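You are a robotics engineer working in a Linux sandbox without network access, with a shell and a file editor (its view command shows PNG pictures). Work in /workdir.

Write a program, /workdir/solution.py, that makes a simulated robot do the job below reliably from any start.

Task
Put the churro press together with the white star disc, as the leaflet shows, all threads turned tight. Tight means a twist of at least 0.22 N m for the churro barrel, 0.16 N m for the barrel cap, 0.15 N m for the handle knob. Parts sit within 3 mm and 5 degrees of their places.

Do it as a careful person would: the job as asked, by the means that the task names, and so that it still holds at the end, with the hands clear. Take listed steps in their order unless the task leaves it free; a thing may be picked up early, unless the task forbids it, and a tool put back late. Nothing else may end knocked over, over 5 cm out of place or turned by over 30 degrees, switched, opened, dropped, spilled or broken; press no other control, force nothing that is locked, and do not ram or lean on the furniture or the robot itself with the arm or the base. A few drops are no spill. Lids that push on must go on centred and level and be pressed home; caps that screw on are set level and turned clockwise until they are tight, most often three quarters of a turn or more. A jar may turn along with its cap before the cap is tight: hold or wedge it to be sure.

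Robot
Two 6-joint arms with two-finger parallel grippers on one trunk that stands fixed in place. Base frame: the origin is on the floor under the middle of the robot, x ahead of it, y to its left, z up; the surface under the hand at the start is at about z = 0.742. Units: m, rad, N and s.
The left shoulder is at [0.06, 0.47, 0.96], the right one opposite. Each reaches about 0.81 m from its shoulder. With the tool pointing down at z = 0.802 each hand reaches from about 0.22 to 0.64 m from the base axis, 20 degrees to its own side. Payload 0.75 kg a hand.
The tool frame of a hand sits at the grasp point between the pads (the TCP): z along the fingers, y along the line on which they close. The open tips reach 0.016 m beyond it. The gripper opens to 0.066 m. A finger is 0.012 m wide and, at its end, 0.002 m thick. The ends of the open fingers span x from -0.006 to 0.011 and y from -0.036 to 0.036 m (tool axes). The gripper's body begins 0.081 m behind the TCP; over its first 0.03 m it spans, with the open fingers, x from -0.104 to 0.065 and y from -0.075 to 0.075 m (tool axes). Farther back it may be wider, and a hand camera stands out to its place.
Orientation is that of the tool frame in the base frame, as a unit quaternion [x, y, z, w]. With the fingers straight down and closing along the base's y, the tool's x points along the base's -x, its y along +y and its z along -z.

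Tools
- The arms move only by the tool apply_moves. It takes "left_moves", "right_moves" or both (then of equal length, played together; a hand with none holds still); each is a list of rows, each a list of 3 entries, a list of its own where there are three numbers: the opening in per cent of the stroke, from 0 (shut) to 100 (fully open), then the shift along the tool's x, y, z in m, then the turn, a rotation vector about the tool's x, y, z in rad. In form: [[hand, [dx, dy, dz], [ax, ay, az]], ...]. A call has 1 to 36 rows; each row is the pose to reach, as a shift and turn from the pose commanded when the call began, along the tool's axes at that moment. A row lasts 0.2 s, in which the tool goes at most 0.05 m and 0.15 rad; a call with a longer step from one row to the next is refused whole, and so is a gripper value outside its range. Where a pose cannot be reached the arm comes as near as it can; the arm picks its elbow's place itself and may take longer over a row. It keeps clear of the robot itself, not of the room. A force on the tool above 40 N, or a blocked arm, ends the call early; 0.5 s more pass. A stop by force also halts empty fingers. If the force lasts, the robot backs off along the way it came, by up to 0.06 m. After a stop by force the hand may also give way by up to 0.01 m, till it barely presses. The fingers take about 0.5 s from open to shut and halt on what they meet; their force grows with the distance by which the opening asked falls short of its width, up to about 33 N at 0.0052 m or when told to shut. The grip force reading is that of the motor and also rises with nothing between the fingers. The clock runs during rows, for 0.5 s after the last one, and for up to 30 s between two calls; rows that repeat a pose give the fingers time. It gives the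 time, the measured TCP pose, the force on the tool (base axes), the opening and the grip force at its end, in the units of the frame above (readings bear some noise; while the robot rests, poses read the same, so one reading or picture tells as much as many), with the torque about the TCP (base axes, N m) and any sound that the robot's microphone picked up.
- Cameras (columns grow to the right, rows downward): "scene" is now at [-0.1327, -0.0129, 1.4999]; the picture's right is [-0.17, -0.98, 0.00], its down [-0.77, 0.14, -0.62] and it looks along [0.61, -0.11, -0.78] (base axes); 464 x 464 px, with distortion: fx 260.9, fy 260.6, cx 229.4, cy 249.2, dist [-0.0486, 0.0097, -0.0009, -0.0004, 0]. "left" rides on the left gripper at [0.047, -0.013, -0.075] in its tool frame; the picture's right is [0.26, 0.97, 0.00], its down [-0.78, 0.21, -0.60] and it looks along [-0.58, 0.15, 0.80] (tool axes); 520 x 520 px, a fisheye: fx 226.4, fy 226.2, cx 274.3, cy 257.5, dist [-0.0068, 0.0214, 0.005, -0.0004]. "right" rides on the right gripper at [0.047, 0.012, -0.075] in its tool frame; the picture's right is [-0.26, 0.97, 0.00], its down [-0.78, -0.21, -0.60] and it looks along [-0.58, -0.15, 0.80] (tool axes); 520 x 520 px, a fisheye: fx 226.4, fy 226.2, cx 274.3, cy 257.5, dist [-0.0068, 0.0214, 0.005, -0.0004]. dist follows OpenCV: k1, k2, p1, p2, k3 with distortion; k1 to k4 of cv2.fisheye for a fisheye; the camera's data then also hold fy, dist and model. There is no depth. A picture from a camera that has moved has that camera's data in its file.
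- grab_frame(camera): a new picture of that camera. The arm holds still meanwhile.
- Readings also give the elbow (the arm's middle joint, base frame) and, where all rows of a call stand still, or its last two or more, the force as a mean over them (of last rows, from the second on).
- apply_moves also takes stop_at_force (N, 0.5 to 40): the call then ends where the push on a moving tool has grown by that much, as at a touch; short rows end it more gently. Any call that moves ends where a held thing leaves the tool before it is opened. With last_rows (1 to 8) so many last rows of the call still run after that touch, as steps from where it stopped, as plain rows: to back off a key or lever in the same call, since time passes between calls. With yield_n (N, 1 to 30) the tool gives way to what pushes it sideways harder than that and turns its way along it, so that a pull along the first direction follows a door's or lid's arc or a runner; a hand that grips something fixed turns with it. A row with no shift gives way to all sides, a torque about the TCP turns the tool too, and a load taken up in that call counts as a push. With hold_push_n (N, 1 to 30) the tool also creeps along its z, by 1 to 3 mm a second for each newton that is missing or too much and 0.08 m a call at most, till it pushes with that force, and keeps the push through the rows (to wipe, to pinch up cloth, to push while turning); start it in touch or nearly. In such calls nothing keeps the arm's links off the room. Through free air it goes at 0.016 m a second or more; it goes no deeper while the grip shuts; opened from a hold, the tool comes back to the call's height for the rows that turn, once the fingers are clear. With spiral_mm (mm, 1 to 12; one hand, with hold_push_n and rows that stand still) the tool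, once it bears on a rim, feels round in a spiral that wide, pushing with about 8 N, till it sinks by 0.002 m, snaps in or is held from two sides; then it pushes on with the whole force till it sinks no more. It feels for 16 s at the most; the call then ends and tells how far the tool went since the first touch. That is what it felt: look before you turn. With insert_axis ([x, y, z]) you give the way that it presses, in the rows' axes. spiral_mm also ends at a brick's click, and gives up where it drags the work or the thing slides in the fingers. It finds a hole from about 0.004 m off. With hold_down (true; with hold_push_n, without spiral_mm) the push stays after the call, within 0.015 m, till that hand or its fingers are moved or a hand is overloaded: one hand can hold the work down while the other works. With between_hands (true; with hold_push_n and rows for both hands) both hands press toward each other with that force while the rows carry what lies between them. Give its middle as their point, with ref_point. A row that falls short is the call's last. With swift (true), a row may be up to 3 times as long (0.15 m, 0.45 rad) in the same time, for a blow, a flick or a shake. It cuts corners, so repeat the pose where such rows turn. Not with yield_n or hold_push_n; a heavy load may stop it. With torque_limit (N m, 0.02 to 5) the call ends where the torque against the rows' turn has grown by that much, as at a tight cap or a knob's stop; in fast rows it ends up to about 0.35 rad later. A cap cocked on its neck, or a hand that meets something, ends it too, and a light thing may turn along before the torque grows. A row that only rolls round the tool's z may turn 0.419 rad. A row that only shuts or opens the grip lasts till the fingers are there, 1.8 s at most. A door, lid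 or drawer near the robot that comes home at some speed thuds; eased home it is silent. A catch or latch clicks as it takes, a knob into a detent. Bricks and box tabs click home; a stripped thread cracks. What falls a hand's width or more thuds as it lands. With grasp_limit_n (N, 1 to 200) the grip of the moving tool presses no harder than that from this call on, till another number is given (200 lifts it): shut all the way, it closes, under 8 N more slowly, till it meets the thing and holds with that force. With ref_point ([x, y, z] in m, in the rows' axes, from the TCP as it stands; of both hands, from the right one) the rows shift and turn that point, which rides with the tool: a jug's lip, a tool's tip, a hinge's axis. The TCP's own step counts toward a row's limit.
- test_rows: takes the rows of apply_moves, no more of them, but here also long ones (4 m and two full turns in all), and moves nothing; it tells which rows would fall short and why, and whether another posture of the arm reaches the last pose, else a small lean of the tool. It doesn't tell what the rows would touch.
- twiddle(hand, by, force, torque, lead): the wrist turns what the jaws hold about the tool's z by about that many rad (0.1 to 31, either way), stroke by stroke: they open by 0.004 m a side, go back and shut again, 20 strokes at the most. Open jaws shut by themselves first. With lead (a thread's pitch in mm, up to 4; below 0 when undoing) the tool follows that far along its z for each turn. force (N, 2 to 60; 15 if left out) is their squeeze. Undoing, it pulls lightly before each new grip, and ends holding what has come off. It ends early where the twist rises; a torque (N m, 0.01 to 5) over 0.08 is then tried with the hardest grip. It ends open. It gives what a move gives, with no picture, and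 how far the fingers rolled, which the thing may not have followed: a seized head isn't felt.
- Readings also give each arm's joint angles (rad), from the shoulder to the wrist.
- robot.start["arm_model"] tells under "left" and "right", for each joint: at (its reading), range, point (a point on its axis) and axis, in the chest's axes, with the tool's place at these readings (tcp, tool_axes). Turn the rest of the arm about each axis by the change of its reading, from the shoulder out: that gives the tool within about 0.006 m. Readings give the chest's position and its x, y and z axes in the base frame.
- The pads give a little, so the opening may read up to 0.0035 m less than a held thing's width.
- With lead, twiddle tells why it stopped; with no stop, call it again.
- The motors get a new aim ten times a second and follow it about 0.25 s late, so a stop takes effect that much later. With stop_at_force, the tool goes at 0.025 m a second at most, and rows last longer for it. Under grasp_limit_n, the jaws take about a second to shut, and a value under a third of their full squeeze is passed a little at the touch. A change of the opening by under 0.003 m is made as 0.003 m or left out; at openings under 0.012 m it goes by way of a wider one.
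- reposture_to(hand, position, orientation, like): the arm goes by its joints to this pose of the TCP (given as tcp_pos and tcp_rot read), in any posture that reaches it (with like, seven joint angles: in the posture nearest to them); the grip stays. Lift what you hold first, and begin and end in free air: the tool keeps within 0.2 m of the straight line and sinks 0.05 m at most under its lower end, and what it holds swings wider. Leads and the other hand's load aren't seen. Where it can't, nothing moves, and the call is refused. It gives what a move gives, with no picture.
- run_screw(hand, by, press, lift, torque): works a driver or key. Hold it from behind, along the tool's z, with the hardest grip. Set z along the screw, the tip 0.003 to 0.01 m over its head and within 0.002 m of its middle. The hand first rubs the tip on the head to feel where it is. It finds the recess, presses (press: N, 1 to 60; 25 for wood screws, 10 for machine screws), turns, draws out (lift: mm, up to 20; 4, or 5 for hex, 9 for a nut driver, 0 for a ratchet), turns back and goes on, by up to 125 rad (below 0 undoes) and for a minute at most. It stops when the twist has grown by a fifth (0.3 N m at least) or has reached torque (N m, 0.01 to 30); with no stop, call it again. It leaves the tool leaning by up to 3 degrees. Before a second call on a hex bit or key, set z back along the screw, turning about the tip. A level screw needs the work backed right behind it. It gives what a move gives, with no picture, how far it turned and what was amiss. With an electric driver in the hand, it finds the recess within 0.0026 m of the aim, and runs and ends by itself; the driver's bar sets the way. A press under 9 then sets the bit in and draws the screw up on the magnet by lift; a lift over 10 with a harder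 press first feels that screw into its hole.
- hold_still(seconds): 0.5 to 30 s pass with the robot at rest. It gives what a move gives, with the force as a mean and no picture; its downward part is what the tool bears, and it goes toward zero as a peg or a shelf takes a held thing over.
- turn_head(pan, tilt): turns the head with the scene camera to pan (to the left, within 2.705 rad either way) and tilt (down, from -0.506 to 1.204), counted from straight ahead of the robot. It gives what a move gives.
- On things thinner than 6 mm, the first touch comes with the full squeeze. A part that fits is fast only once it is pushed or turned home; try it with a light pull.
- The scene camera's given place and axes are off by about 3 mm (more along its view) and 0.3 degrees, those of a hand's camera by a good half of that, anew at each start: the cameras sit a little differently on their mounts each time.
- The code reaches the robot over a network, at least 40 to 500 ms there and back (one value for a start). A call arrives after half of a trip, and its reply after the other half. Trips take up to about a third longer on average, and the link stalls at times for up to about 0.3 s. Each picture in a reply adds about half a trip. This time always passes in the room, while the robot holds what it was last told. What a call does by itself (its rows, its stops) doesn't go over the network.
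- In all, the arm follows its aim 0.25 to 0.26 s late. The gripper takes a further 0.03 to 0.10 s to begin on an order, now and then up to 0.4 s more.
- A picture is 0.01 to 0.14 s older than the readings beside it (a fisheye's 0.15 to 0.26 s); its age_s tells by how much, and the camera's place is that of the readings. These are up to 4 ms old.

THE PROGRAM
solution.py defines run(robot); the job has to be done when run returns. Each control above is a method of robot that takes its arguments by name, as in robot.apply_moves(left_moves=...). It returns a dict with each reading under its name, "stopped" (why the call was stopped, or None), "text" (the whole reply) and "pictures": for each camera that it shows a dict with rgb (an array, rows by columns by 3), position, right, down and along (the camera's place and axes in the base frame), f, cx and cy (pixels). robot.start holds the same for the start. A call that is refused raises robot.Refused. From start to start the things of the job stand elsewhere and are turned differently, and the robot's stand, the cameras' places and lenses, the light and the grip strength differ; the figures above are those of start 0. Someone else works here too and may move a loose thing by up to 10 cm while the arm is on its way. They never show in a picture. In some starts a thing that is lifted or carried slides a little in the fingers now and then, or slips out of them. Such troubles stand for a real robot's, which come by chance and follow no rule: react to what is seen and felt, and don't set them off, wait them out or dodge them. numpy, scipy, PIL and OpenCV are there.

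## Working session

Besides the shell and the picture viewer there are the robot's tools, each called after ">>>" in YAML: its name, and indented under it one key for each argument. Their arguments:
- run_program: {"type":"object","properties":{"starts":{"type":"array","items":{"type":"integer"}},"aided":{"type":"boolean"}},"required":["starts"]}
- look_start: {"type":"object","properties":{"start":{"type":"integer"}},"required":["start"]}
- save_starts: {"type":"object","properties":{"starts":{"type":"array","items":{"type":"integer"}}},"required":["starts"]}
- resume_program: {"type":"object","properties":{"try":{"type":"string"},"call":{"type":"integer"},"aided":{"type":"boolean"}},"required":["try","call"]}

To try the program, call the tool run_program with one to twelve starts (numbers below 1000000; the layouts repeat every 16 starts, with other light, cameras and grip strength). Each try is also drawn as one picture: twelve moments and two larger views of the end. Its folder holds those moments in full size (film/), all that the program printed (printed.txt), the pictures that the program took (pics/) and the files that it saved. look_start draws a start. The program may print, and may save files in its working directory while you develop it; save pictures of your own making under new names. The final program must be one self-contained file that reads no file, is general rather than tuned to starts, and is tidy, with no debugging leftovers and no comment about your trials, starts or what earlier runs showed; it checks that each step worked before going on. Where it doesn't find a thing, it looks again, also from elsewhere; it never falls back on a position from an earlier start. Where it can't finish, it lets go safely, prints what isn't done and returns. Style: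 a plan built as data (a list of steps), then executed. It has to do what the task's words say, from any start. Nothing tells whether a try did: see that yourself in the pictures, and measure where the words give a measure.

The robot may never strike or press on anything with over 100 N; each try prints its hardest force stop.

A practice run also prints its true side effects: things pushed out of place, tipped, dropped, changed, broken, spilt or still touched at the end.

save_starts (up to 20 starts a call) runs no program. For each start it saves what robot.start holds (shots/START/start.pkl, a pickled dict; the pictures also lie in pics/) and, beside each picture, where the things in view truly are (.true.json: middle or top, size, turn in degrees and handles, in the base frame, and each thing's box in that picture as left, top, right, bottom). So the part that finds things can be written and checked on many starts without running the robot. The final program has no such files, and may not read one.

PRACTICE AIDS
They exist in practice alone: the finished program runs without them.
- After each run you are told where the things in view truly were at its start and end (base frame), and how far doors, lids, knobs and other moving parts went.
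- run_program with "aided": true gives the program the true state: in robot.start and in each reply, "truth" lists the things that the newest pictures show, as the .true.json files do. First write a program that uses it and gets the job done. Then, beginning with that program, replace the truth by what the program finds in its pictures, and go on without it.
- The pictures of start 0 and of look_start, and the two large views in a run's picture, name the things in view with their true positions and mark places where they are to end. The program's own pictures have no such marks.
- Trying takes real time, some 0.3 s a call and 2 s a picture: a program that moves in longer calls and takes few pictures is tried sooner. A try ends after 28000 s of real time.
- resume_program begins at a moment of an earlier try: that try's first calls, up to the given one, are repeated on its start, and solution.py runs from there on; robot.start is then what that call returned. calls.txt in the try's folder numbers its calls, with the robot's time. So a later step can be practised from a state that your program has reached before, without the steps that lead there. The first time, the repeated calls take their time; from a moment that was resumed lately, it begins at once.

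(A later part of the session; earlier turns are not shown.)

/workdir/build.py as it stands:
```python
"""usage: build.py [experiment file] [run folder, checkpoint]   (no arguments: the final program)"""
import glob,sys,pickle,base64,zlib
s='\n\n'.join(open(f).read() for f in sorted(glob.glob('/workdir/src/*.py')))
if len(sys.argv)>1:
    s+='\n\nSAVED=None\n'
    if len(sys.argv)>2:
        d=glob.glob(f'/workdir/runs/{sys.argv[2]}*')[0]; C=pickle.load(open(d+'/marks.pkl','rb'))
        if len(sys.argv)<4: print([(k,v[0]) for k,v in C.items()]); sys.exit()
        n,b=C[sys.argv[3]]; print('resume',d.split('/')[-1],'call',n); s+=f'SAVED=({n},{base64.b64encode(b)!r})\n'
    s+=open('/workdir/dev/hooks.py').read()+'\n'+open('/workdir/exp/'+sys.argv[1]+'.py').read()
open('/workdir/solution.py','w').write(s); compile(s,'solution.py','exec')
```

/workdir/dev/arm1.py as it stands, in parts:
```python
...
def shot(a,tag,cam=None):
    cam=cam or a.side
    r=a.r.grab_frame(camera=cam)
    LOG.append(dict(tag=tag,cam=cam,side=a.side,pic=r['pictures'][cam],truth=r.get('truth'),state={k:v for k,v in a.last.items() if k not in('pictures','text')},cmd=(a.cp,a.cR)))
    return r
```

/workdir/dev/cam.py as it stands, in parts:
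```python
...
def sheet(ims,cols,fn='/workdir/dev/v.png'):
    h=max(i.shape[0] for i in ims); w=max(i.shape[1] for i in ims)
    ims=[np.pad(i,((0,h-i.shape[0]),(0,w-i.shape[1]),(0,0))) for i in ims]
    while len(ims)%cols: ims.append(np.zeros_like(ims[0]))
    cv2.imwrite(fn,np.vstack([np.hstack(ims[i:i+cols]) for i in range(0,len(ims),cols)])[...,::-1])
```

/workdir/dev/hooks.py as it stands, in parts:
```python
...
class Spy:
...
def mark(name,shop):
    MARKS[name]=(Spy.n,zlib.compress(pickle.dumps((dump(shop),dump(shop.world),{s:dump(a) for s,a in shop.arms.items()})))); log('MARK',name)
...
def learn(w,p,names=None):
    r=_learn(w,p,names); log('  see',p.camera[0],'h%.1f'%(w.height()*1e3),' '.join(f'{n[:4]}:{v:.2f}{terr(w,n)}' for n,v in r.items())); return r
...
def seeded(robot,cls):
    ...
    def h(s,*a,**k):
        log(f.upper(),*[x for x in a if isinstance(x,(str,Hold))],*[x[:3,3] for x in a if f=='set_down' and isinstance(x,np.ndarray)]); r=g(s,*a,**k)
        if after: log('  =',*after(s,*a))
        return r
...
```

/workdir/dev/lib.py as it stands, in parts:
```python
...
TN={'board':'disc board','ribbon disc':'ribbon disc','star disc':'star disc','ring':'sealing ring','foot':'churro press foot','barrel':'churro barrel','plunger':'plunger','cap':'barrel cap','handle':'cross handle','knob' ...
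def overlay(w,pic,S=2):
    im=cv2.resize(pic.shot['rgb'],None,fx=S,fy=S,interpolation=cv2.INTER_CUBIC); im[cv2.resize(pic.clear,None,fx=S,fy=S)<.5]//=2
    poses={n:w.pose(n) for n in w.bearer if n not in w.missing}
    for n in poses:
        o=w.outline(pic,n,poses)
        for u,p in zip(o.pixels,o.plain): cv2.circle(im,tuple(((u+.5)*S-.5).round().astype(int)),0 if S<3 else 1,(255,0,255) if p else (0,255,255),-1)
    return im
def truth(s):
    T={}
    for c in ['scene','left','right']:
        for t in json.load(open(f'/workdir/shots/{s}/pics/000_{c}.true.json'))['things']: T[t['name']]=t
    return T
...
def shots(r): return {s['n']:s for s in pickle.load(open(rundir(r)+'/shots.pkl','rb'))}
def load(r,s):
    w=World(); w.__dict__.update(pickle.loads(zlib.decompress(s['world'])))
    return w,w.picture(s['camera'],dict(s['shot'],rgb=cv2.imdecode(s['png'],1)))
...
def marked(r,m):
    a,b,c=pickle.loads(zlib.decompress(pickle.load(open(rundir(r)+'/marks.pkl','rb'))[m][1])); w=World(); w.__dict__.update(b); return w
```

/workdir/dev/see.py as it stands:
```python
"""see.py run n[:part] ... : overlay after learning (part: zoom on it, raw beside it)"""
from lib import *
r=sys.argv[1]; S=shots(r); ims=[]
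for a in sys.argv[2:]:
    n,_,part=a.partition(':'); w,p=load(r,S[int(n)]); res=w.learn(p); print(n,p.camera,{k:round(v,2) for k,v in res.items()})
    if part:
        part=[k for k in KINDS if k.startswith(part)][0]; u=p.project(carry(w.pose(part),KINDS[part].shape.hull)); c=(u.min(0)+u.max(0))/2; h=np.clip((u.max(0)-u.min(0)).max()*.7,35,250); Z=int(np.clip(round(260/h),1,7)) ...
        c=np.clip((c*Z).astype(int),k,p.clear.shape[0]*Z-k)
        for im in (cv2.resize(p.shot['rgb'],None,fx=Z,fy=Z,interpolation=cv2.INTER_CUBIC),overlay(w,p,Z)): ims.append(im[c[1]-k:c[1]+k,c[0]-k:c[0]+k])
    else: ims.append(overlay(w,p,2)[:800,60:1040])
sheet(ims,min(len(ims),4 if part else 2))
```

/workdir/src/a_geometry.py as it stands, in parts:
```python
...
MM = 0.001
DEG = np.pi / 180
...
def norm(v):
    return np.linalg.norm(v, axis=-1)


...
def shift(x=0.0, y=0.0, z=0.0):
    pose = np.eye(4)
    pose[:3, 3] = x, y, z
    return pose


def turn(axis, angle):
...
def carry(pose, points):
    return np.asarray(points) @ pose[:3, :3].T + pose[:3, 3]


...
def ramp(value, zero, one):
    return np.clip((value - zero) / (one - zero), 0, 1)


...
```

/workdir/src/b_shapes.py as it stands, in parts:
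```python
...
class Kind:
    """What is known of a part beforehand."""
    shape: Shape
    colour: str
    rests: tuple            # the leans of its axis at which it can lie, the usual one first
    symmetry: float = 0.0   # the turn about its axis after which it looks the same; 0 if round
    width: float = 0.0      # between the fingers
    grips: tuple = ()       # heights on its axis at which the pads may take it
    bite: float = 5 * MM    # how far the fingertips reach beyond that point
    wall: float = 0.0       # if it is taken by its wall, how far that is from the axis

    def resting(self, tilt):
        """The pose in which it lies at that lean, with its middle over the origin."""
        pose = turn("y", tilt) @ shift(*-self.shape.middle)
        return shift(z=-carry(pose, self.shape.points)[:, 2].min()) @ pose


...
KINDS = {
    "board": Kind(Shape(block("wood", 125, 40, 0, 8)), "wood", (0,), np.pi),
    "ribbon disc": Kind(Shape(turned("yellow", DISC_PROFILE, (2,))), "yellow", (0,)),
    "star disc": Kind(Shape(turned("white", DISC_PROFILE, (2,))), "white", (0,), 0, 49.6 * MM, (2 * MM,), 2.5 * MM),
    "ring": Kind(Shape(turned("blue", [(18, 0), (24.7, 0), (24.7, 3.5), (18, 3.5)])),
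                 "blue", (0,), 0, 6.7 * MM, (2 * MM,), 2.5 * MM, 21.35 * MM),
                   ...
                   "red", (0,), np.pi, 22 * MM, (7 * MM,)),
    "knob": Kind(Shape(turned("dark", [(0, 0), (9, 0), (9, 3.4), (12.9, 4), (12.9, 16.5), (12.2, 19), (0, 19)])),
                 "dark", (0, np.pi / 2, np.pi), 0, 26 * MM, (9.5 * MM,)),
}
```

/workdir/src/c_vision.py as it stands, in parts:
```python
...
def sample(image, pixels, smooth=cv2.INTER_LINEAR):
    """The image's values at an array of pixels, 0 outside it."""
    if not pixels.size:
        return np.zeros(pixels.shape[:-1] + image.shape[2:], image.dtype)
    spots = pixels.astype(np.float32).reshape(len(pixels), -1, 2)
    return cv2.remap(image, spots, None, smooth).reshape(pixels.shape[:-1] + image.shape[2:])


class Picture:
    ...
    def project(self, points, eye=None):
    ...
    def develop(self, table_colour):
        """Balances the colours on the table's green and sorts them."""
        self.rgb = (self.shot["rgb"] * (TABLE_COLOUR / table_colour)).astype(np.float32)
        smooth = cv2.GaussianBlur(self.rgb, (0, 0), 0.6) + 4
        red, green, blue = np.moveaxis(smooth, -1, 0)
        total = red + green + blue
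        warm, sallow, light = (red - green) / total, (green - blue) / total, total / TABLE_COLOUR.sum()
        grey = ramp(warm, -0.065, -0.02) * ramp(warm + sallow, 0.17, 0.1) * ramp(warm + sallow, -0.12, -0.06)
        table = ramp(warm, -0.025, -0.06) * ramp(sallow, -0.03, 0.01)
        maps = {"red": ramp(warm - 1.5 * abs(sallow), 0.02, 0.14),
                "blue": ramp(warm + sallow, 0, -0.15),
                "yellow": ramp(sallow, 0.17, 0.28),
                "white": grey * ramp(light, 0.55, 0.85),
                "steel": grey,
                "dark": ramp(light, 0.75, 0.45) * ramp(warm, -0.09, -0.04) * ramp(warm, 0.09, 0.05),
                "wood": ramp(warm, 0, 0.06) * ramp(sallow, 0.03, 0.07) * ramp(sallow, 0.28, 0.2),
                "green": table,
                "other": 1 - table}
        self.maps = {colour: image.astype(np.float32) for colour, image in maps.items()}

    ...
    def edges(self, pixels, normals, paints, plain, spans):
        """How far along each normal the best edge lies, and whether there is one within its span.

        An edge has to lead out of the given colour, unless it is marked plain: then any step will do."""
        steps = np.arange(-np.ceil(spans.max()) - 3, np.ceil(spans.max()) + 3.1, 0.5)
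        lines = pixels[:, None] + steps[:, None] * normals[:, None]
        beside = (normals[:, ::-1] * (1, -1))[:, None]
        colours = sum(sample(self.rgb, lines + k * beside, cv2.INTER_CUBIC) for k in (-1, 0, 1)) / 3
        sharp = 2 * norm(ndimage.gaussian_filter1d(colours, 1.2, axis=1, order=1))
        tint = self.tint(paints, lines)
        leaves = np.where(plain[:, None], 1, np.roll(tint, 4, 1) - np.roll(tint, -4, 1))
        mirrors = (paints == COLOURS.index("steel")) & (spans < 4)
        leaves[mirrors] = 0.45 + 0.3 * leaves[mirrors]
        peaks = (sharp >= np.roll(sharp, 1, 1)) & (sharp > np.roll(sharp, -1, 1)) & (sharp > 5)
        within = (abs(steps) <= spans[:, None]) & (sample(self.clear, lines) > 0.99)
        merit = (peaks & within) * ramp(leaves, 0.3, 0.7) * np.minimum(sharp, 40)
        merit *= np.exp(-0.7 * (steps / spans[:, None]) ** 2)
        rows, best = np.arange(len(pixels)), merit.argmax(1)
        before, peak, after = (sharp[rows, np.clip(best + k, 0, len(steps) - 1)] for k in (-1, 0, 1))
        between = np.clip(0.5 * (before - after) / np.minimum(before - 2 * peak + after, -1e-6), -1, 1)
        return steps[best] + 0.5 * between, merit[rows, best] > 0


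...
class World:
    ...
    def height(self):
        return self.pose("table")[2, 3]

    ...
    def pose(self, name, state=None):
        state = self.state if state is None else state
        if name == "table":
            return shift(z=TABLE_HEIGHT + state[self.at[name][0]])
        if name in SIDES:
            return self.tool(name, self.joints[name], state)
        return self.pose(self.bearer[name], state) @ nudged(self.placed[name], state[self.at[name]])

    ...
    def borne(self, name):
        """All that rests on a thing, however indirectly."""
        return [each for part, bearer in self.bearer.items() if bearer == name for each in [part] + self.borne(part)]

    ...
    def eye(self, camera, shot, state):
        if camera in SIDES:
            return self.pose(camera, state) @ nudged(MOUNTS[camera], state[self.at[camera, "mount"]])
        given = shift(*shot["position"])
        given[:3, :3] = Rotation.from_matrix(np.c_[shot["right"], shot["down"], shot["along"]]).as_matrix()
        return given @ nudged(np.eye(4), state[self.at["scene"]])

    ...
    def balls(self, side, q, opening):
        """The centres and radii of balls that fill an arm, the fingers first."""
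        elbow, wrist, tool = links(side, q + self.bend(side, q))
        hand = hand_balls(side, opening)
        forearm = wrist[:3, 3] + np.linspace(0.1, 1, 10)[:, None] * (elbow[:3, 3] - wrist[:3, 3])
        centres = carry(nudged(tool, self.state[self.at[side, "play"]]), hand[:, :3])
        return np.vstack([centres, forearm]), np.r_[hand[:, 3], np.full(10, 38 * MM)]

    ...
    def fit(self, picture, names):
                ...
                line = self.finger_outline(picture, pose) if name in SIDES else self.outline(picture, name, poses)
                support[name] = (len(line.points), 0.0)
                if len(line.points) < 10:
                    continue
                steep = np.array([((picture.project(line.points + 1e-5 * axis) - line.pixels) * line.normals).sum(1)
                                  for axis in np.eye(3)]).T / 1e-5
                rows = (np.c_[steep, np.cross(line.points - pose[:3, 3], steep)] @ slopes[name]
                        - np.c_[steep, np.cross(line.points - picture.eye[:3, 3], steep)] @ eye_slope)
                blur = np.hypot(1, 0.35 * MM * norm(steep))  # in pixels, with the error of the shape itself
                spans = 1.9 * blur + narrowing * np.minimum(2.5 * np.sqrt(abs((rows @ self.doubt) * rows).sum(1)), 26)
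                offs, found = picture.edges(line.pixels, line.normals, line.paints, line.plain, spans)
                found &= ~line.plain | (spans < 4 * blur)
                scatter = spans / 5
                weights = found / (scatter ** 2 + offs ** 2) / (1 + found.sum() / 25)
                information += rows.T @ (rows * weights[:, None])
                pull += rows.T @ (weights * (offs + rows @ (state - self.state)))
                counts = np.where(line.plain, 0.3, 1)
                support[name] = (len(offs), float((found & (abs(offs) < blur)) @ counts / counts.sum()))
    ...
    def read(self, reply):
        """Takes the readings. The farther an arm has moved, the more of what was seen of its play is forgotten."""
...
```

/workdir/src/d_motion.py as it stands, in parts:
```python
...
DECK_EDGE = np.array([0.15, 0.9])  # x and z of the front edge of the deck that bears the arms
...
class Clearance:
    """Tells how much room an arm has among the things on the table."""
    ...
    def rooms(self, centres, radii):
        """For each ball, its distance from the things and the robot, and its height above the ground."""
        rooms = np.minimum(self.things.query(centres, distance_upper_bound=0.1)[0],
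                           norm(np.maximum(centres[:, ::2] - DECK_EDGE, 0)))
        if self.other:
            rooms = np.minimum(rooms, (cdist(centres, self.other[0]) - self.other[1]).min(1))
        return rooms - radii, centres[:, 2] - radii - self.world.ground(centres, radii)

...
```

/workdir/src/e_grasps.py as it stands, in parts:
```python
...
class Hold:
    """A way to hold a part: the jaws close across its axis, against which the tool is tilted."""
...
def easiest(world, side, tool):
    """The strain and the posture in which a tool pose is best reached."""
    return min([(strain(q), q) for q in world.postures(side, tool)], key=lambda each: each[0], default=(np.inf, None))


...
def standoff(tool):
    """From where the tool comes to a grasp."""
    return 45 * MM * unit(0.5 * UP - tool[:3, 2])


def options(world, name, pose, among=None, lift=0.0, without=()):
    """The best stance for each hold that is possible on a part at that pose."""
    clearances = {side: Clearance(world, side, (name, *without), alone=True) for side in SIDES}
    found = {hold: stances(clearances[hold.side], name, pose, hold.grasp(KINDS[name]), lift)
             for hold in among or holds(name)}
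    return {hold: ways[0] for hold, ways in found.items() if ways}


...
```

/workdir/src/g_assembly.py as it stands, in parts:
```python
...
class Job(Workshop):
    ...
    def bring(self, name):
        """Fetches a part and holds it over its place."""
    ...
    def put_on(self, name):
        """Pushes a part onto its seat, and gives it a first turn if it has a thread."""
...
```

View /workdir/start0/pics/000_scene.png

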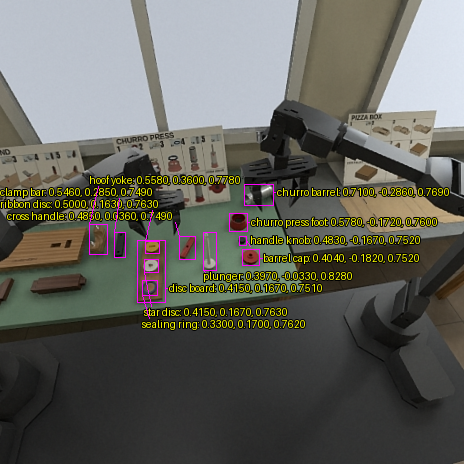

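```bash
cd /workdir/dev && cat > t6.py <<'E'
from lib import *
for s in range(16):
    T=truth(s); print(s,' '.join(f"{n[:4]}({T[TN[n]]['centre'][0]:.2f},{T[TN[n]]['centre'][1]:.2f})" for n in KINDS if TN[n] in T and n not in('ribbon disc','board')), '|', ' '.join(f"{k[:4]}({t['centre'][0]:.2f},{t['centre'][1]:.2f})" for k,t in T.items() if k not in TN.values() and 'centre' in t))
w=marked('027','handle')
top=shift(*carry(w.pose('plunger'),(0,0,.171)))
press=['foot']+w.borne('foot')
print(options(w,'knob',top,[Hold('right',0,.0095)],.024,press))
print({(h.side,round(h.tilt/DEG)):s.cost for h,s in options(w,'knob',w.pose('knob')).items()})
E
python t6.py
```

```text
0 star(0.41,0.17) ring(0.33,0.17) foot(0.58,-0.17) barr(0.71,-0.29) plun(0.40,-0.03) cap(0.40,-0.18) hand(0.48,0.04) knob(0.48,-0.17) | clam(0.55,0.28) hoof(0.56,0.36)
1 star(0.41,0.28) ring(0.33,0.30) foot(0.59,-0.04) barr(0.55,0.06) plun(0.47,-0.04) cap(0.40,0.13) hand(0.37,-0.05) knob(0.53,0.15) | clam(0.52,0.39) hoof(0.53,0.46) wood(0.36,0.57)
2 star(0.39,0.28) ring(0.31,0.27) foot(0.46,0.13) barr(0.34,-0.10) plun(0.36,0.10) cap(0.60,0.12) hand(0.56,-0.04) knob(0.45,0.39) | clam(0.48,0.46) hoof(0.48,0.53)
3 star(0.51,0.16) ring(0.42,0.17) foot(0.57,-0.17) barr(0.37,-0.17) plun(0.50,-0.26) cap(0.39,-0.01) hand(0.59,0.04) knob(0.45,-0.09) | clam(0.52,0.26) hoof(0.52,0.34) wood(0.36,0.44)
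4 star(0.34,0.13) ring(0.26,0.13) foot(0.35,-0.04) barr(0.35,-0.20) plun(0.56,-0.22) cap(0.53,-0.03) hand(0.32,-0.32) knob(0.51,0.06) | clam(0.44,0.28) hoof(0.44,0.35) wood(0.27,0.45) leaf(0.72,0.05)
5 star(0.67,0.15) ring(0.60,0.20) foot(0.58,-0.24) barr(0.55,0.06) plun(0.65,-0.14) cap(0.36,-0.05) hand(0.45,-0.10) knob(0.43,0.02) | 
6 star(0.51,0.34) ring(0.42,0.33) foot(0.58,0.18) barr(0.43,0.05) plun(0.31,0.03) cap(0.49,-0.07) hand(0.46,-0.17) knob(0.60,-0.02) | clam(0.51,0.43) hoof(0.51,0.51)
7 star(0.45,0.27) ring(0.37,0.25) foot(0.55,0.12) barr(0.51,-0.10) plun(0.39,-0.16) cap(0.44,0.06) hand(0.36,-0.04) knob(0.57,0.00) | clam(0.51,0.39) hoof(0.52,0.46) wood(0.36,0.57) leaf(0.75,0.13)
8 star(0.41,0.21) ring(0.33,0.20) foot(0.35,-0.15) barr(0.50,0.07) plun(0.41,0.09) cap(0.30,0.08) hand(0.52,-0.09) knob(0.24,-0.15) | clam(0.48,0.33) leaf(0.73,0.07) hoof(0.49,0.40)
9 star(0.51,0.16) ring(0.43,0.17) foot(0.51,-0.17) barr(0.61,0.03) plun(0.63,-0.06) cap(0.64,-0.15) hand(0.38,-0.02) knob(0.42,0.07) | 
10 star(0.43,0.24) ring(0.35,0.22) foot(0.56,-0.15) barr(0.72,-0.14) plun(0.46,-0.04) cap(0.32,-0.17) hand(0.55,0.09) knob(0.44,-0.16) | clam(0.54,0.36)
11 star(0.46,0.12) ring(0.38,0.12) foot(0.44,-0.01) barr(0.53,-0.23) plun(0.29,-0.17) cap(0.40,-0.30) hand(0.41,-0.12) knob(0.56,-0.01) | clam(0.47,0.28) hoof(0.48,0.36) leaf(0.73,0.09) wood(0.31,0.46)
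12 star(0.45,0.12) ring(0.37,0.12) foot(0.56,-0.09) barr(0.59,-0.21) plun(0.48,-0.32) cap(0.43,-0.13) hand(0.30,-0.15) knob(0.40,-0.06) | clam(0.50,0.25) hoof(0.51,0.32) wood(0.34,0.42)
13 star(0.54,0.14) ring(0.46,0.12) foot(0.47,-0.00) barr(0.62,0.01) plun(0.60,-0.18) cap(0.42,-0.15) hand(0.38,-0.01) knob(0.40,0.24) | clam(0.54,0.36)
14 star(0.49,0.18) ring(0.41,0.17) foot(0.46,-0.01) barr(0.43,-0.14) plun(0.50,-0.26) cap(0.62,-0.21) hand(0.33,-0.02) knob(0.47,0.09) | clam(0.52,0.32) hoof(0.53,0.40) leaf(0.76,0.09)
15 star(0.48,0.31) ring(0.41,0.28) foot(0.52,0.19) barr(0.36,0.05) plun(0.48,-0.15) cap(0.40,-0.07) hand(0.53,-0.04) knob(0.51,0.09) | clam(0.47,0.44) hoof(0.47,0.52) wood(0.30,0.60)
{Hold(side='right', tilt=0, height=0.0095, aside=0.0, along=0.0): Stance(cost=np.float64(0.00029344386471404326), tool=array([[-0.707, -0.707,  0.   ,  0.337],
       [-0.707,  0.707,  0.   , -0.15 ],
       [-0.   ,  0.   , -1.   ,  0.955],
       [ 0.   ,  0.   ,  0.   ,  1.   ]]), q=array([0.873, 0.257, 1.595, 0.008, 1.239, 0.093]))}
{}
```

```bash
cd /workdir/dev && cat > t6.py <<'E'
from lib import *
w=marked('027','handle')
name='knob'; kind=KINDS[name]; pose=w.pose(name); print(pose, w.pose('foot')[:3,3], w.height())
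for side in ('right',):
  cl=Clearance(w,side,(name,),alone=True)
  for tilt in (0,-30,30):
    grasp=Hold(side,tilt*DEG,kind.grips[0]).grasp(kind)
    opening=kind.width+.016
    o=[]
    for spin in np.arange(0,6.28,15*DEG):
        tool=pose@turn('z',spin)@grasp
        cost,q=easiest(w,side,tool)
        if q is None: continue
        c,r=w.balls(side,q,opening); rooms,h=cl.rooms(c,r)
        o.append(f"{spin/DEG:.0f}:{cost:.1f},{rooms.min()*1e3:.0f}@{rooms.argmin()},{cl.rooms(c+standoff(tool),r)[0].min()*1e3:.0f},{h.min()*1e3:.0f}")
    print(tilt,' '.join(o))
E
python t6.py
```

```text
[[ 0.342 -0.94  -0.     0.243]
 [ 0.94   0.342  0.    -0.158]
 [ 0.    -0.     1.     0.735]
 [ 0.     0.     0.     1.   ]] [ 0.337 -0.152  0.735] 0.7354763403565964
0 0:0.0,-17@36,-18,4 15:0.0,-13@36,-17,4 30:0.0,-13@42,-18,4 45:0.0,-7@42,-12,4 60:0.0,2@51,2,4 75:0.1,-15@51,-6,4 90:0.1,-17@50,-6,4 105:0.1,-17@50,-6,4 120:0.2,-17@50,-6,4 135:0.2,-17@50,-6,4 150:0.6,-10@50,-4,4 165:inf,9@50,4,4 180:inf,-5@47,-9,4 195:0.4,-13@47,-17,4 210:0.2,-11@41,-15,4 225:0.1,-17@41,-17,4 240:0.1,-10@41,-15,4 255:0.1,4@53,-12,4 270:0.1,-15@53,-15,4 285:0.0,-15@52,-15,4 300:0.0,-15@53,-15,4 315:0.0,-16@52,-16,4 330:0.0,0@52,-12,4 345:0.0,-9@36,-13,4
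-30 0:1.4,-2@47,-8,3 15:1.7,5@36,6,3 30:1.7,-10@36,-6,3 45:0.8,-18@36,-18,3 60:0.6,-11@42,-17,3 75:0.4,-24@58,-29,3 90:0.4,-33@57,-31,3 105:0.3,-37@57,-31,3 120:0.3,-37@57,-37,3 135:0.7,-35@57,-37,3 150:1.2,-20@59,-24,3 165:inf,-12@47,-18,3 180:inf,-18@41,-18,3 195:1.1,-12@41,-9,3 210:0.7,2@41,1,3 225:0.3,-4@42,-11,3 240:0.3,-7@42,-17,3 255:0.4,-17@58,-17,3 270:0.5,-24@58,-16,3 285:0.6,-26@58,-17,3 300:1.1,-26@58,-17,3 315:1.9,-23@58,-16,3 330:1.6,-12@58,-17,3 345:1.3,-7@47,-16,3
30 0:0.0,-19@42,-15,2 15:0.0,-2@42,6,2 30:0.0,0@41,-3,2 45:0.1,-12@41,-19,2 60:0.1,-19@41,-20,2 75:0.2,-22@58,-20,2 90:0.3,-29@58,-27,2 105:0.5,-31@57,-32,2 120:1.0,-30@57,-31,2 135:2.0,-28@58,-24,2 150:1.7,-20@36,-20,2 165:inf,-18@36,-20,2 180:2.1,-9@36,-14,2 195:1.8,5@36,4,2 210:1.6,1@47,10,2 225:0.7,-18@47,-12,2 240:0.4,-14@41,-12,2 255:0.3,-22@58,-27,2 270:0.2,-33@57,-34,2 285:0.1,-37@56,-36,2 300:0.1,-36@56,-36,2 315:0.0,-36@57,-39,2 330:0.0,-21@58,-27,2 345:0.0,-13@42,-15,2
```

```bash
cd /workdir && cat > exp/c.py <<'E'
def main(robot):
    s=seeded(robot,Job); w=s.world; a=s.arms['right']; b=s.arms['left']; s.fitted=set(); s.steadied=None
    DECK_EDGE[0]=.12
    s.bring('knob'); mark('over knob',s)
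    s.put_on('knob'); mark('knob on',s)
E
cd dev && cat > t6.py <<'E'
from lib import *
w=marked('027','handle'); DECK_EDGE[0]=.12
press=['foot']+w.borne('foot')
print({(h.side,round(h.tilt/DEG)):s.cost for h,s in options(w,'knob',w.pose('knob')).items()})
print({(h.side,round(h.tilt/DEG),h.along):(round(s.cost,1),s.q.round(1)) for h,s in options(w,'handle',w.pose('handle'),[Hold('left',t*DEG,.006,along=a) for t in (-90,-80,-70,-60,60,70,80,90) for a in (.036,-.036)],without=press).items()})
E
python t6.py; cd ..; python build.py c 027 handle
```

```text
{('left', -30): np.float64(0.5428529643583301), ('left', 30): np.float64(1.8262852485779881), ('right', -45): np.float64(1.2708095399894792), ('right', -30): np.float64(0.8115019818274645), ('right', -15): np.float64(1.8851098037535199), ('right', 0): np.float64(0.9127687738592736), ('right', 15): np.float64(0.9221582363544291), ('right', 30): np.float64(0.7177294620736527)}
{('left', -90, -0.036): (np.float64(2.5), array([ 0.9,  0.8,  1.5, -1. , -1. ,  0.7])), ('left', -80, -0.036): (np.float64(2.5), array([ 0.9,  0.8,  1.5, -1.2, -0.8,  0.9])), ('left', -70, 0.036): (np.float64(3.6), array([ 1. ,  0.9,  1.1,  1.5,  0.7, -1.7])), ('left', -70, -0.036): (np.float64(2.4), array([ 0.9,  0.7,  1.4,  1.6,  0.8, -2. ])), ('left', -60, 0.036): (np.float64(2.1), array([ 1. ,  0.9,  0.9,  1. ,  0.7, -1.3])), ('left', -60, -0.036): (np.float64(1.6), array([ 0.9,  0.7,  1.3,  1.2,  0.7, -1.6])), ('left', 60, 0.036): (np.float64(1.6), array([0.9, 0.7, 1.3, 1.3, 0.7, 1.5])), ('left', 60, -0.036): (np.float64(3.1), array([1. , 0.9, 1. , 1.1, 0.7, 1.8])), ('left', 70, 0.036): (np.float64(2.4), array([0.9, 0.7, 1.4, 1.6, 0.8, 1.1])), ('left', 80, 0.036): (np.float64(2.6), array([ 0.9,  0.8,  1.5, -1.2, -0.8, -2.3])), ('left', 90, 0.036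): (np.float64(2.7), array([ 0.9,  0.8,  1.5, -1. , -1. , -2.4]))}
resume 027_start8 call 478
```

>>> resume_program:
  try: "027_start8"
  call: 478
  aided: true

```text
start 8: the program ran to its end; ended at 937 s after 8 calls; force stops 0; side effects: churro knob is still touched; picture: runs/028_start8/film.png
truly, at the start (base frame, m): churro press foot middle [0.35, -0.151, 0.751], turned 35.0 degrees; star disc middle [0.409, 0.214, 0.754], turned 100.0 degrees; sealing ring middle [0.325, 0.199, 0.753], turned 100.0 degrees; plunger middle [0.412, 0.092, 0.82], turned 81.0 degrees; cross handle middle [0.517, -0.086, 0.741], turned 161.0 degrees; churro barrel middle [0.504, 0.07, 0.76], turned -19.0 degrees; barrel cap middle [0.299, 0.08, 0.743], turned 175.0 degrees; handle knob middle [0.245, -0.155, 0.743], turned 70.0 degrees; disc board middle [0.409, 0.214, 0.742], turned -80.0 degrees; ribbon disc middle [0.492, 0.23, 0.754], turned 100.0 degrees; clamp bar middle [0.483, 0.329, 0.74], turned -90.0 degrees; leaflet middle [0.731, 0.068, 0.866], turned -75.0 degrees; hoof yoke middle [0.493, 0.404, 0.769], turned -90.0 degrees
truly, at the end (base frame, m): churro press foot middle [0.339, -0.147, 0.751], turned 139.0 degrees; plunger middle [0.339, -0.147, 0.848], turned 85.0 degrees; cross handle middle [0.339, -0.146, 0.919], turned -96.0 degrees; churro barrel middle [0.339, -0.147, 0.821], turned -120.0 degrees; barrel cap middle [0.339, -0.147, 0.883], turned 149.0 degrees; handle knob middle [0.246, -0.156, 0.776], turned 70.0 degrees; wooden post middle [0.328, 0.511, 0.747], turned -90.0 degrees; wooden brace middle [0.323, 0.711, 0.742], turned -90.0 degrees; disc board middle [0.409, 0.215, 0.742], turned -80.0 degrees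; hoof yoke middle [0.493, 0.404, 0.769], turned -90.0 degrees; ham stand board middle [0.493, 0.654, 0.758], turned -90.0 degrees
solution.py", line 1174, in confirm
    raise Setback(f"the {name} is not where it should be")
<run_path>.Setback: the knob is not where it should be
```

```bash
cd /workdir && X='boar|ribb' W=240 ./lg | tail -50
```

```text
478 restored 0.002738198756500776
478 PICK knob Hold(side='right', tilt=0.0, height=0.0095, aside=0.0, along=0.0)
480 see r h735.3 foot:0.47[-2 -4 2] barr:0.90[-2 -4 0] knob:0.76[-2 -2 2]
482 see r h735.2 foot:0.52[-2 -4 2] barr:0.87[-2 -4 0] knob:0.56[-2 -3 2]
486 see r h735.2 foot:0.59[-2 -4 2] barr:0.87[-2 -4 -0] knob:0.43[-2 -2 2]
486 Traceback (most recent call last):
 File "solution.py", line 1598, in run
 try: main(SPY)
 ~~~~^^^^^
 File "solution.py", line 1648, in main
 s.bring('knob'); mark('over knob',s)
 ~~~~~~~^^^^^^^^
 File "solution.py", line 1319, in bring
 self.fetch(name, options(world, name, low, among, lift, self.press()))
 ~~~~~~~~~~^^^^^^^^^^^^^^^^^^^^^^^^^^^^^^^^^^^^^^^^^^^^^^^^^^^^^^^^^^^^
 File "solution.py", line 1234, in fetch
 self.pick(name, hold)
 ~~~~~~~~~^^^^^^^^^^^^
 File "solution.py", line 1636, in h
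 log(f.upper(),*[x for x in a if isinstance(x,(str,Hold))],*[x[:3,3] for x in a if f=='set_down' and isinstance(x,np.ndarray)]); r=g(s,*a,**k)
 ~^^^^^^^^^^
 File "solution.py", line 1198, in pick
 self.confirm(hold.side, name)
 ~~~~~~~~~~~~^^^^^^^^^^^^^^^^^
 File "solution.py", line 1174, in confirm
 raise Setback(f"the {name} is not where it should be")
<run_path>.Setback: the knob is not where it should be

486 cpu 2.491433849
```

```bash
cd /workdir/dev && python see.py 028 482:knob 486:knob
```

```text
482 right {'foot': 0.52, 'barrel': 0.87, 'knob': 0.56}
486 right {'board': 0.9, 'foot': 0.59, 'barrel': 0.87, 'knob': 0.43}
```

View /workdir/dev/v.png

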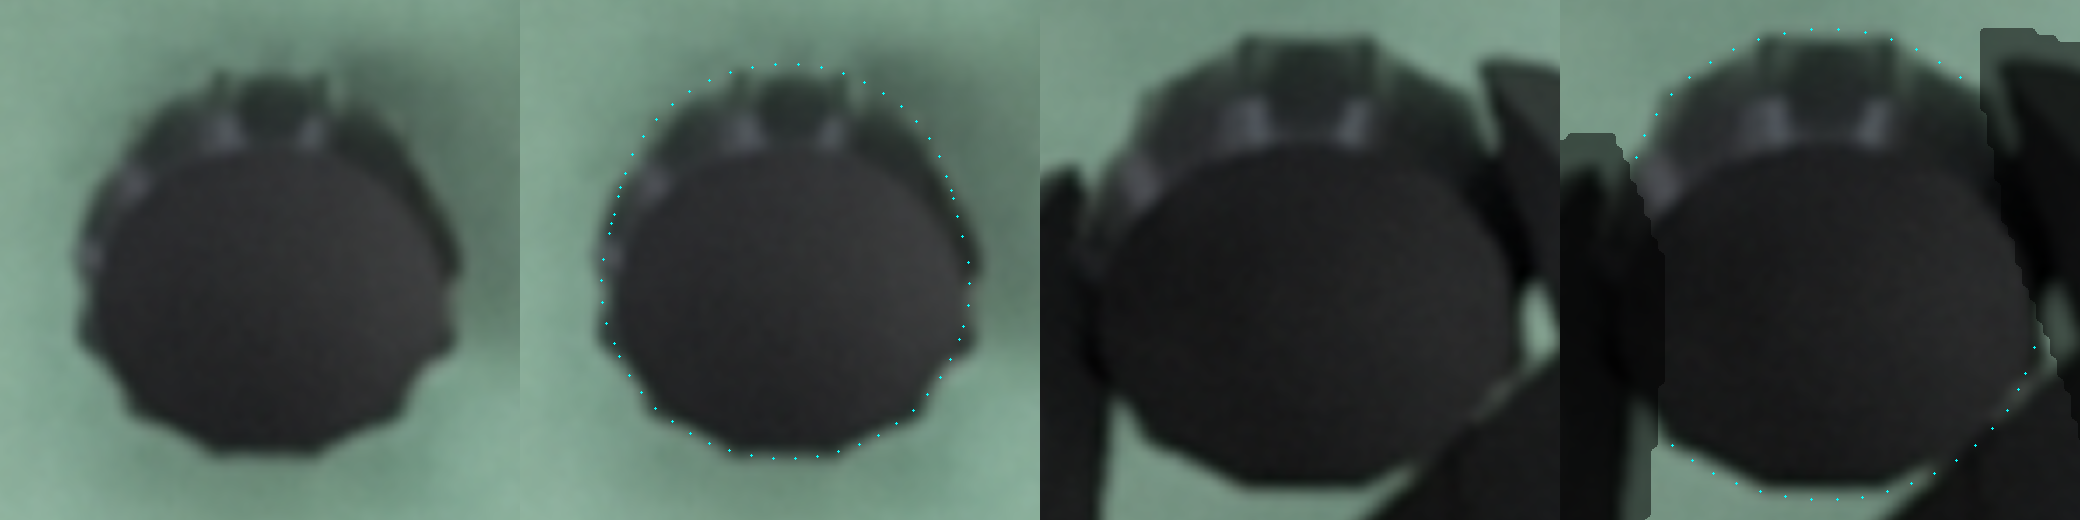

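```bash
cd /workdir/dev && cat > t6.py <<'E'
from lib import *
ims=[]
for r,n in (('028',486),('027',455),('022',217),('028',482)):
    S=shots(r); n=min(S,key=lambda k:abs(k-n)); w,p=load(r,S[n]); w.learn(p); ims.append(overlay(w,p,1)); print(n,w.opening)
    ims[-1]=(255*(ims[-1]/255.)**.6).astype(np.uint8)
sheet(ims,4)
E
python t6.py
```

```text
486 {'left': 0.0659, 'right': 0.0263}
455 {'left': 0.0659, 'right': 0.0211}
217 {'left': 0.0659, 'right': 0.0107}
482 {'left': 0.0659, 'right': 0.0481}
```

View /workdir/dev/v.png

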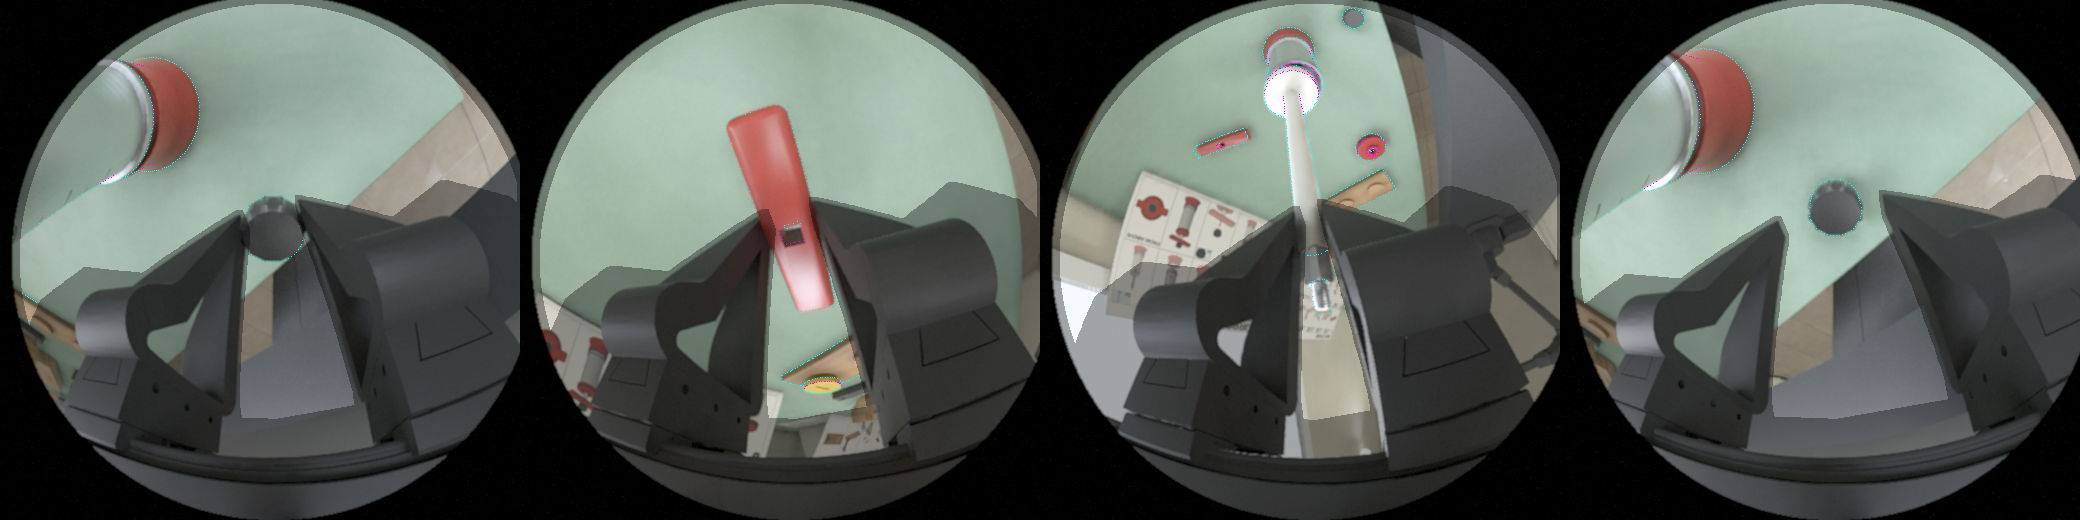

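```bash
cd /workdir/dev && python see.py 027 455:hand 467:hand
```

```text
455 right {'board': 0.96, 'ribbon disc': 0.88, 'handle': 0.84}
467 right {'board': 1.0, 'ribbon disc': 0.6, 'foot': 0.85, 'barrel': 1.0, 'cap': 0.85, 'handle': 0.54, 'knob': 0.55}
```

View /workdir/dev/v.png

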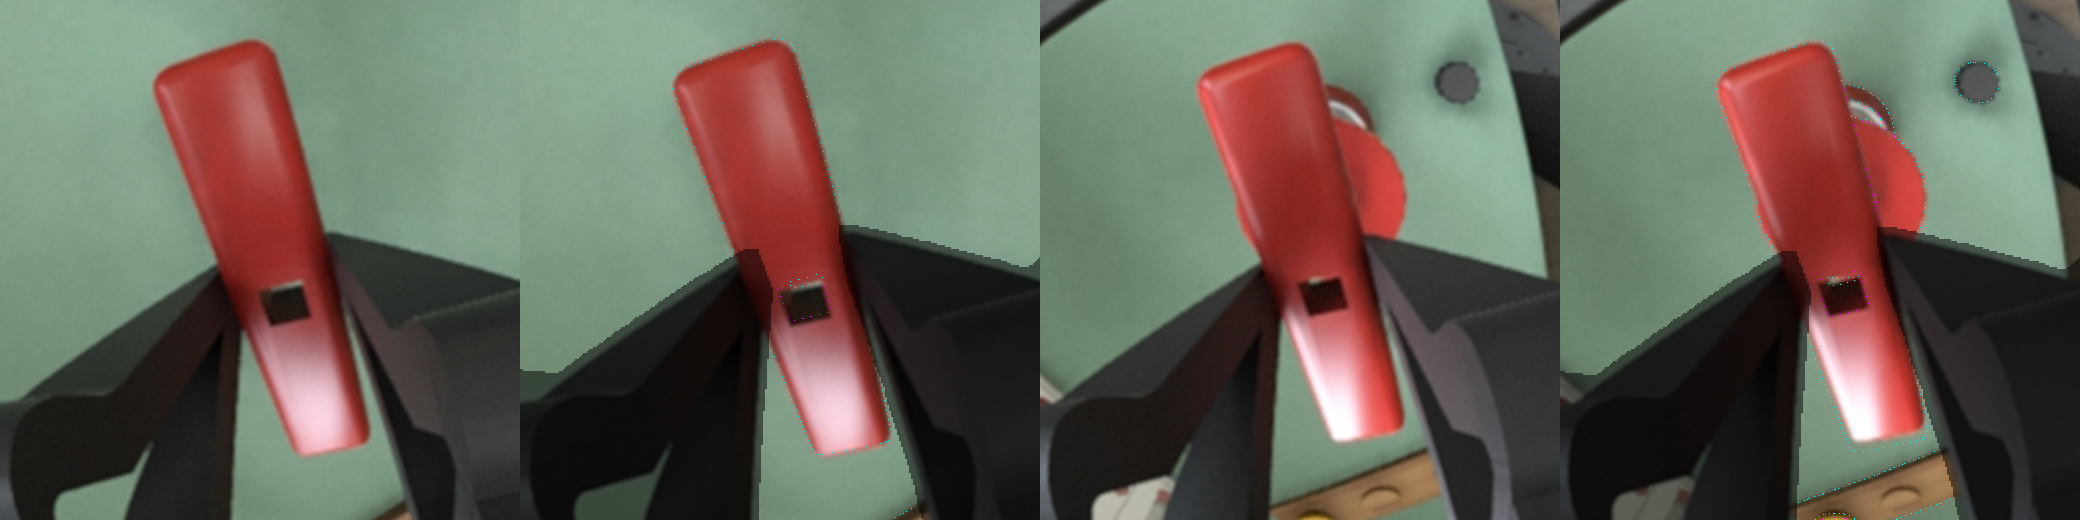

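```bash
cd /workdir && python - <<'E'
import re
def sub(f,a,b,n=1):
    s=open(f).read(); assert s.count(a)>=1,(f,a); open(f,'w').write(s.replace(a,b))
sub('src/b_shapes.py','''    wall: float = 0.0       # if it is taken by its wall, how far that is from the axis
''','''    wall: float = 0.0       # if it is taken by its wall, how far that is from the axis
    rough: float = 0.35 * MM  # how far its true outline may lie from the shape's
''')
sub('src/b_shapes.py','''[(0, 0), (9, 0), (9, 3.4), (12.9, 4), (12.9, 16.5), (12.2, 19), (0, 19)])),
                 "dark", (0, np.pi / 2, np.pi), 0, 26 * MM, (9.5 * MM,)),''','''[(0, 0), (9, 0), (9, 4), (12.3, 4), (12.8, 6), (12.8, 16.5), (12.3, 19), (0, 19)])),
                 "dark", (0, np.pi / 2, np.pi), 0, 26.5 * MM, (9.5 * MM,), rough=0.7 * MM),''')
sub('src/c_vision.py','''                blur = np.hypot(1, 0.35 * MM * norm(steep))  # in pixels, with the error of the shape itself
''','''                blur = np.hypot(1, KINDS.get(name, Kind).rough * norm(steep))  # in pixels
''')
sub('src/c_vision.py','''                "other": 1 - table}''','''                "other": 1 - table,
                "glare": ramp(light, 1.15, 1.45) * (1 - table)}''')
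sub('src/c_vision.py','''        leaves = np.where(plain[:, None], 1, np.roll(tint, 4, 1) - np.roll(tint, -4, 1))
''','''        glossy = np.maximum(tint, 0.65 * sample(self.maps["glare"], lines))
        leaves = np.where(plain[:, None], 1, np.maximum(*(np.roll(t, 4, 1) - np.roll(t, -4, 1) for t in (tint, glossy))))
''')
E
cat > /workdir/dev/ed.py <<'E'
def sub(f,a,b):
    import glob
    f=glob.glob('/workdir/src/'+f+'*')[0] if len(f)==1 else f
    s=open(f).read(); assert s.count(a)==1,(f,s.count(a),a); open(f,'w').write(s.replace(a,b))
E
cd dev; python see.py 027 455:hand 457:hand 459:hand 467:hand 477:hand;  python see.py 028 480:knob 482:knob 486:knob; cd ..; python build.py c 027 handle
```

```text
455 right {'board': 0.96, 'ribbon disc': 0.88, 'handle': 0.84}
457 right {'board': 0.87, 'ribbon disc': 0.62, 'foot': 0.79, 'cap': 0.91, 'handle': 0.66, 'knob': 0.5}
459 right {'board': 1.0, 'ribbon disc': 0.63, 'foot': 0.86, 'cap': 0.9, 'handle': 0.53, 'knob': 0.61}
467 right {'board': 1.0, 'ribbon disc': 0.6, 'foot': 0.85, 'barrel': 1.0, 'cap': 0.84, 'handle': 0.55, 'knob': 0.54}
477 right {'board': 0.98, 'ribbon disc': 0.65, 'foot': 0.75, 'barrel': 1.0, 'plunger': 0.7, 'cap': 0.87, 'handle': 0.78, 'knob': 0.48}
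480 right {'foot': 0.5, 'barrel': 0.9, 'knob': 0.88}
482 right {'foot': 0.52, 'barrel': 0.89, 'knob': 0.69}
486 right {'board': 0.9, 'foot': 0.59, 'barrel': 0.87, 'knob': 0.44}
resume 027_start8 call 478
```

>>> resume_program:
  try: "027_start8"
  call: 478
  aided: true

```text
start 8: the program ran to its end; ended at 977 s after 29 calls; force stops 0; side effects: churro handle is still touched; churro knob is still touched; picture: runs/029_start8/film.png
truly, at the start (base frame, m): churro press foot middle [0.35, -0.151, 0.751], turned 35.0 degrees; star disc middle [0.409, 0.214, 0.754], turned 100.0 degrees; sealing ring middle [0.325, 0.199, 0.753], turned 100.0 degrees; plunger middle [0.412, 0.092, 0.82], turned 81.0 degrees; cross handle middle [0.517, -0.086, 0.741], turned 161.0 degrees; churro barrel middle [0.504, 0.07, 0.76], turned -19.0 degrees; barrel cap middle [0.299, 0.08, 0.743], turned 175.0 degrees; handle knob middle [0.245, -0.155, 0.743], turned 70.0 degrees; disc board middle [0.409, 0.214, 0.742], turned -80.0 degrees; ribbon disc middle [0.492, 0.23, 0.754], turned 100.0 degrees; clamp bar middle [0.483, 0.329, 0.74], turned -90.0 degrees; leaflet middle [0.731, 0.068, 0.866], turned -75.0 degrees; hoof yoke middle [0.493, 0.404, 0.769], turned -90.0 degrees
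truly, at the end (base frame, m): churro press foot middle [0.339, -0.147, 0.751], turned 139.0 degrees; plunger middle [0.339, -0.147, 0.848], turned 85.0 degrees; cross handle middle [0.338, -0.146, 0.919], turned -96.0 degrees; churro barrel middle [0.339, -0.147, 0.821], turned -120.0 degrees; barrel cap middle [0.339, -0.147, 0.883], turned 149.0 degrees; handle knob middle [0.339, -0.147, 0.948], turned 136.0 degrees; disc board middle [0.409, 0.215, 0.742], turned -80.0 degrees; leaflet middle [0.731, 0.068, 0.866], turned -75.0 degrees
 "solution.py", line 1308, in watch
    raise Setback(f"the {name} is not where it should be")
<run_path>.Setback: the knob is not where it should be
```

```bash
cd /workdir && X='boar|ribb' W=240 ./lg | tail -50
```

```text
478 restored 0.002738198756500776
478 PICK knob Hold(side='right', tilt=0.0, height=0.0095, aside=0.0, along=0.0)
480 see r h735.3 foot:0.51[-2 -4 2] barr:0.92[-2 -4 0] knob:0.84[-2 -3 2]
482 see r h735.2 foot:0.49[-2 -4 2] barr:0.89[-2 -4 0] knob:0.78[-2 -3 2]
486 see r h735.2 foot:0.63[-2 -4 2] barr:0.90[-2 -4 -0] knob:0.45[-2 -2 0]
486 = 0.0263 knob [0.245, -0.155, 0.777] yaw 70.0 tilt 0
487 MARK over knob
488 STEADY handle
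492 see l h735.2 foot:0.79[-2 -4 2] barr:0.84[-2 -4 -0] plun:0.87[-2 -4 1] hand:0.79[-2 -4 0] cap:0.93[-3 -4 2]
494 see l h735.2 foot:0.78[-2 -4 2] barr:0.91[-2 -4 -0] plun:0.56[-2 -4 1] hand:0.86[-2 -4 0] cap:0.94[-3 -4 2]
496 roll -2.8 2.7999999999999803 0.019301191279037663 0.03100021869964968
498 see l h735.2 plun:0.74[-2 -4 0] hand:0.92[-2 -4 0] foot:0.74[-2 -4 2] cap:0.98[-3 -4 2] barr:0.92[-2 -4 0] knob:0.44[-3 -4 1]
499 see r h735.1 plun:1.00[-3 -4 0] hand:0.68[-2 -5 0] foot:1.00[-2 -4 2] cap:0.75[-3 -4 2] barr:0.97[-3 -4 0] knob:0.50[-3 -5 -1]
499 LINE_UP knob plunger
501 see l h735.1 plun:0.90[-2 -4 0] hand:0.91[-2 -5 -0] foot:0.72[-2 -4 2] cap:0.97[-3 -4 2] barr:0.89[-3 -4 0] knob:0.56[-3 -4 1]
502 see r h735.1 hand:0.73[-3 -5 -0] foot:0.97[-2 -4 2] cap:0.72[-3 -4 1] barr:0.96[-3 -4 0] knob:0.47[-3 -5 1]
506 see l h735.1 plun:0.86[-2 -4 -0] hand:0.89[-2 -5 -0] foot:0.76[-2 -4 2] cap:0.98[-3 -4 1] barr:0.91[-3 -4 0] knob:0.63[-3 -4 1]
507 see r h735.1 hand:0.66[-3 -5 -0] foot:0.97[-2 -4 2] cap:0.86[-3 -4 1] barr:1.00[-2 -4 0] knob:0.38[-3 -4 1]
507 Traceback (most recent call last):
 File "solution.py", line 1601, in run
 try: main(SPY)
 ~~~~^^^^^
 File "solution.py", line 1652, in main
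 s.put_on('knob'); mark('knob on',s)
 ~~~~~~~~^^^^^^^^
 File "solution.py", line 1393, in put_on
 self.line_up(name, like, gate[0], gate[1] + GAP)
 ~~~~~~~~~~~~^^^^^^^^^^^^^^^^^^^^^^^^^^^^^^^^^^^^
 File "solution.py", line 1639, in h
 log(f.upper(),*[x for x in a if isinstance(x,(str,Hold))],*[x[:3,3] for x in a if f=='set_down' and isinstance(x,np.ndarray)]); r=g(s,*a,**k)
 ~^^^^^^^^^^
 File "solution.py", line 1330, in line_up
 self.watch(arm.side, name)
 ~~~~~~~~~~^^^^^^^^^^^^^^^^
 File "solution.py", line 1308, in watch
 raise Setback(f"the {name} is not where it should be")
<run_path>.Setback: the knob is not where it should be

507 cpu 5.911711438999999
```

```bash
cd /workdir/dev && python - <<'E'
s=open('lib.py').read()
a=s.index("        for u,p in zip(o.pixels"); b=s.index("    return im\ndef truth")
s=s[:a]+'''        if len(o.points)<1: continue
        st=np.array([((pic.project(o.points+1e-5*ax)-o.pixels)*o.normals).sum(1) for ax in np.eye(3)]).T/1e-5; bl=np.hypot(1,KINDS[n].rough*norm(st))
        offs,found=pic.edges(o.pixels,o.normals,o.paints,o.plain,1.9*bl)
        for u,p,ok,f in zip(o.pixels,o.plain,found&(abs(offs)<bl),found): cv2.circle(im,tuple(((u+.5)*S-.5).round().astype(int)),0 if S<2 else 1 if S<5 else 2,(0,255,255) if ok else (255,255,0) if f else (255,0,255),-1)
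'''+s[b:]
open('lib.py','w').write(s)
s=open('see.py').read()
s=s.replace("for im in (cv2.resize(p.shot['rgb'],None,fx=Z,fy=Z,interpolation=cv2.INTER_CUBIC),overlay(w,p,Z)):","for im in (overlay(w,p,Z),):").replace("k=260","k=200").replace("260/h","200/h")
open('see.py','w').write(s)
E
python see.py 029 486:knob 506:knob 507:knob 507:hand
```

```text
486 right {'foot': 0.63, 'barrel': 0.9, 'knob': 0.45}
506 left {'foot': 0.76, 'barrel': 0.91, 'plunger': 0.86, 'cap': 0.98, 'handle': 0.89, 'knob': 0.63}
507 right {'foot': 0.97, 'barrel': 1.0, 'cap': 0.86, 'handle': 0.66, 'knob': 0.38}
507 right {'foot': 0.97, 'barrel': 1.0, 'cap': 0.86, 'handle': 0.66, 'knob': 0.38}
```

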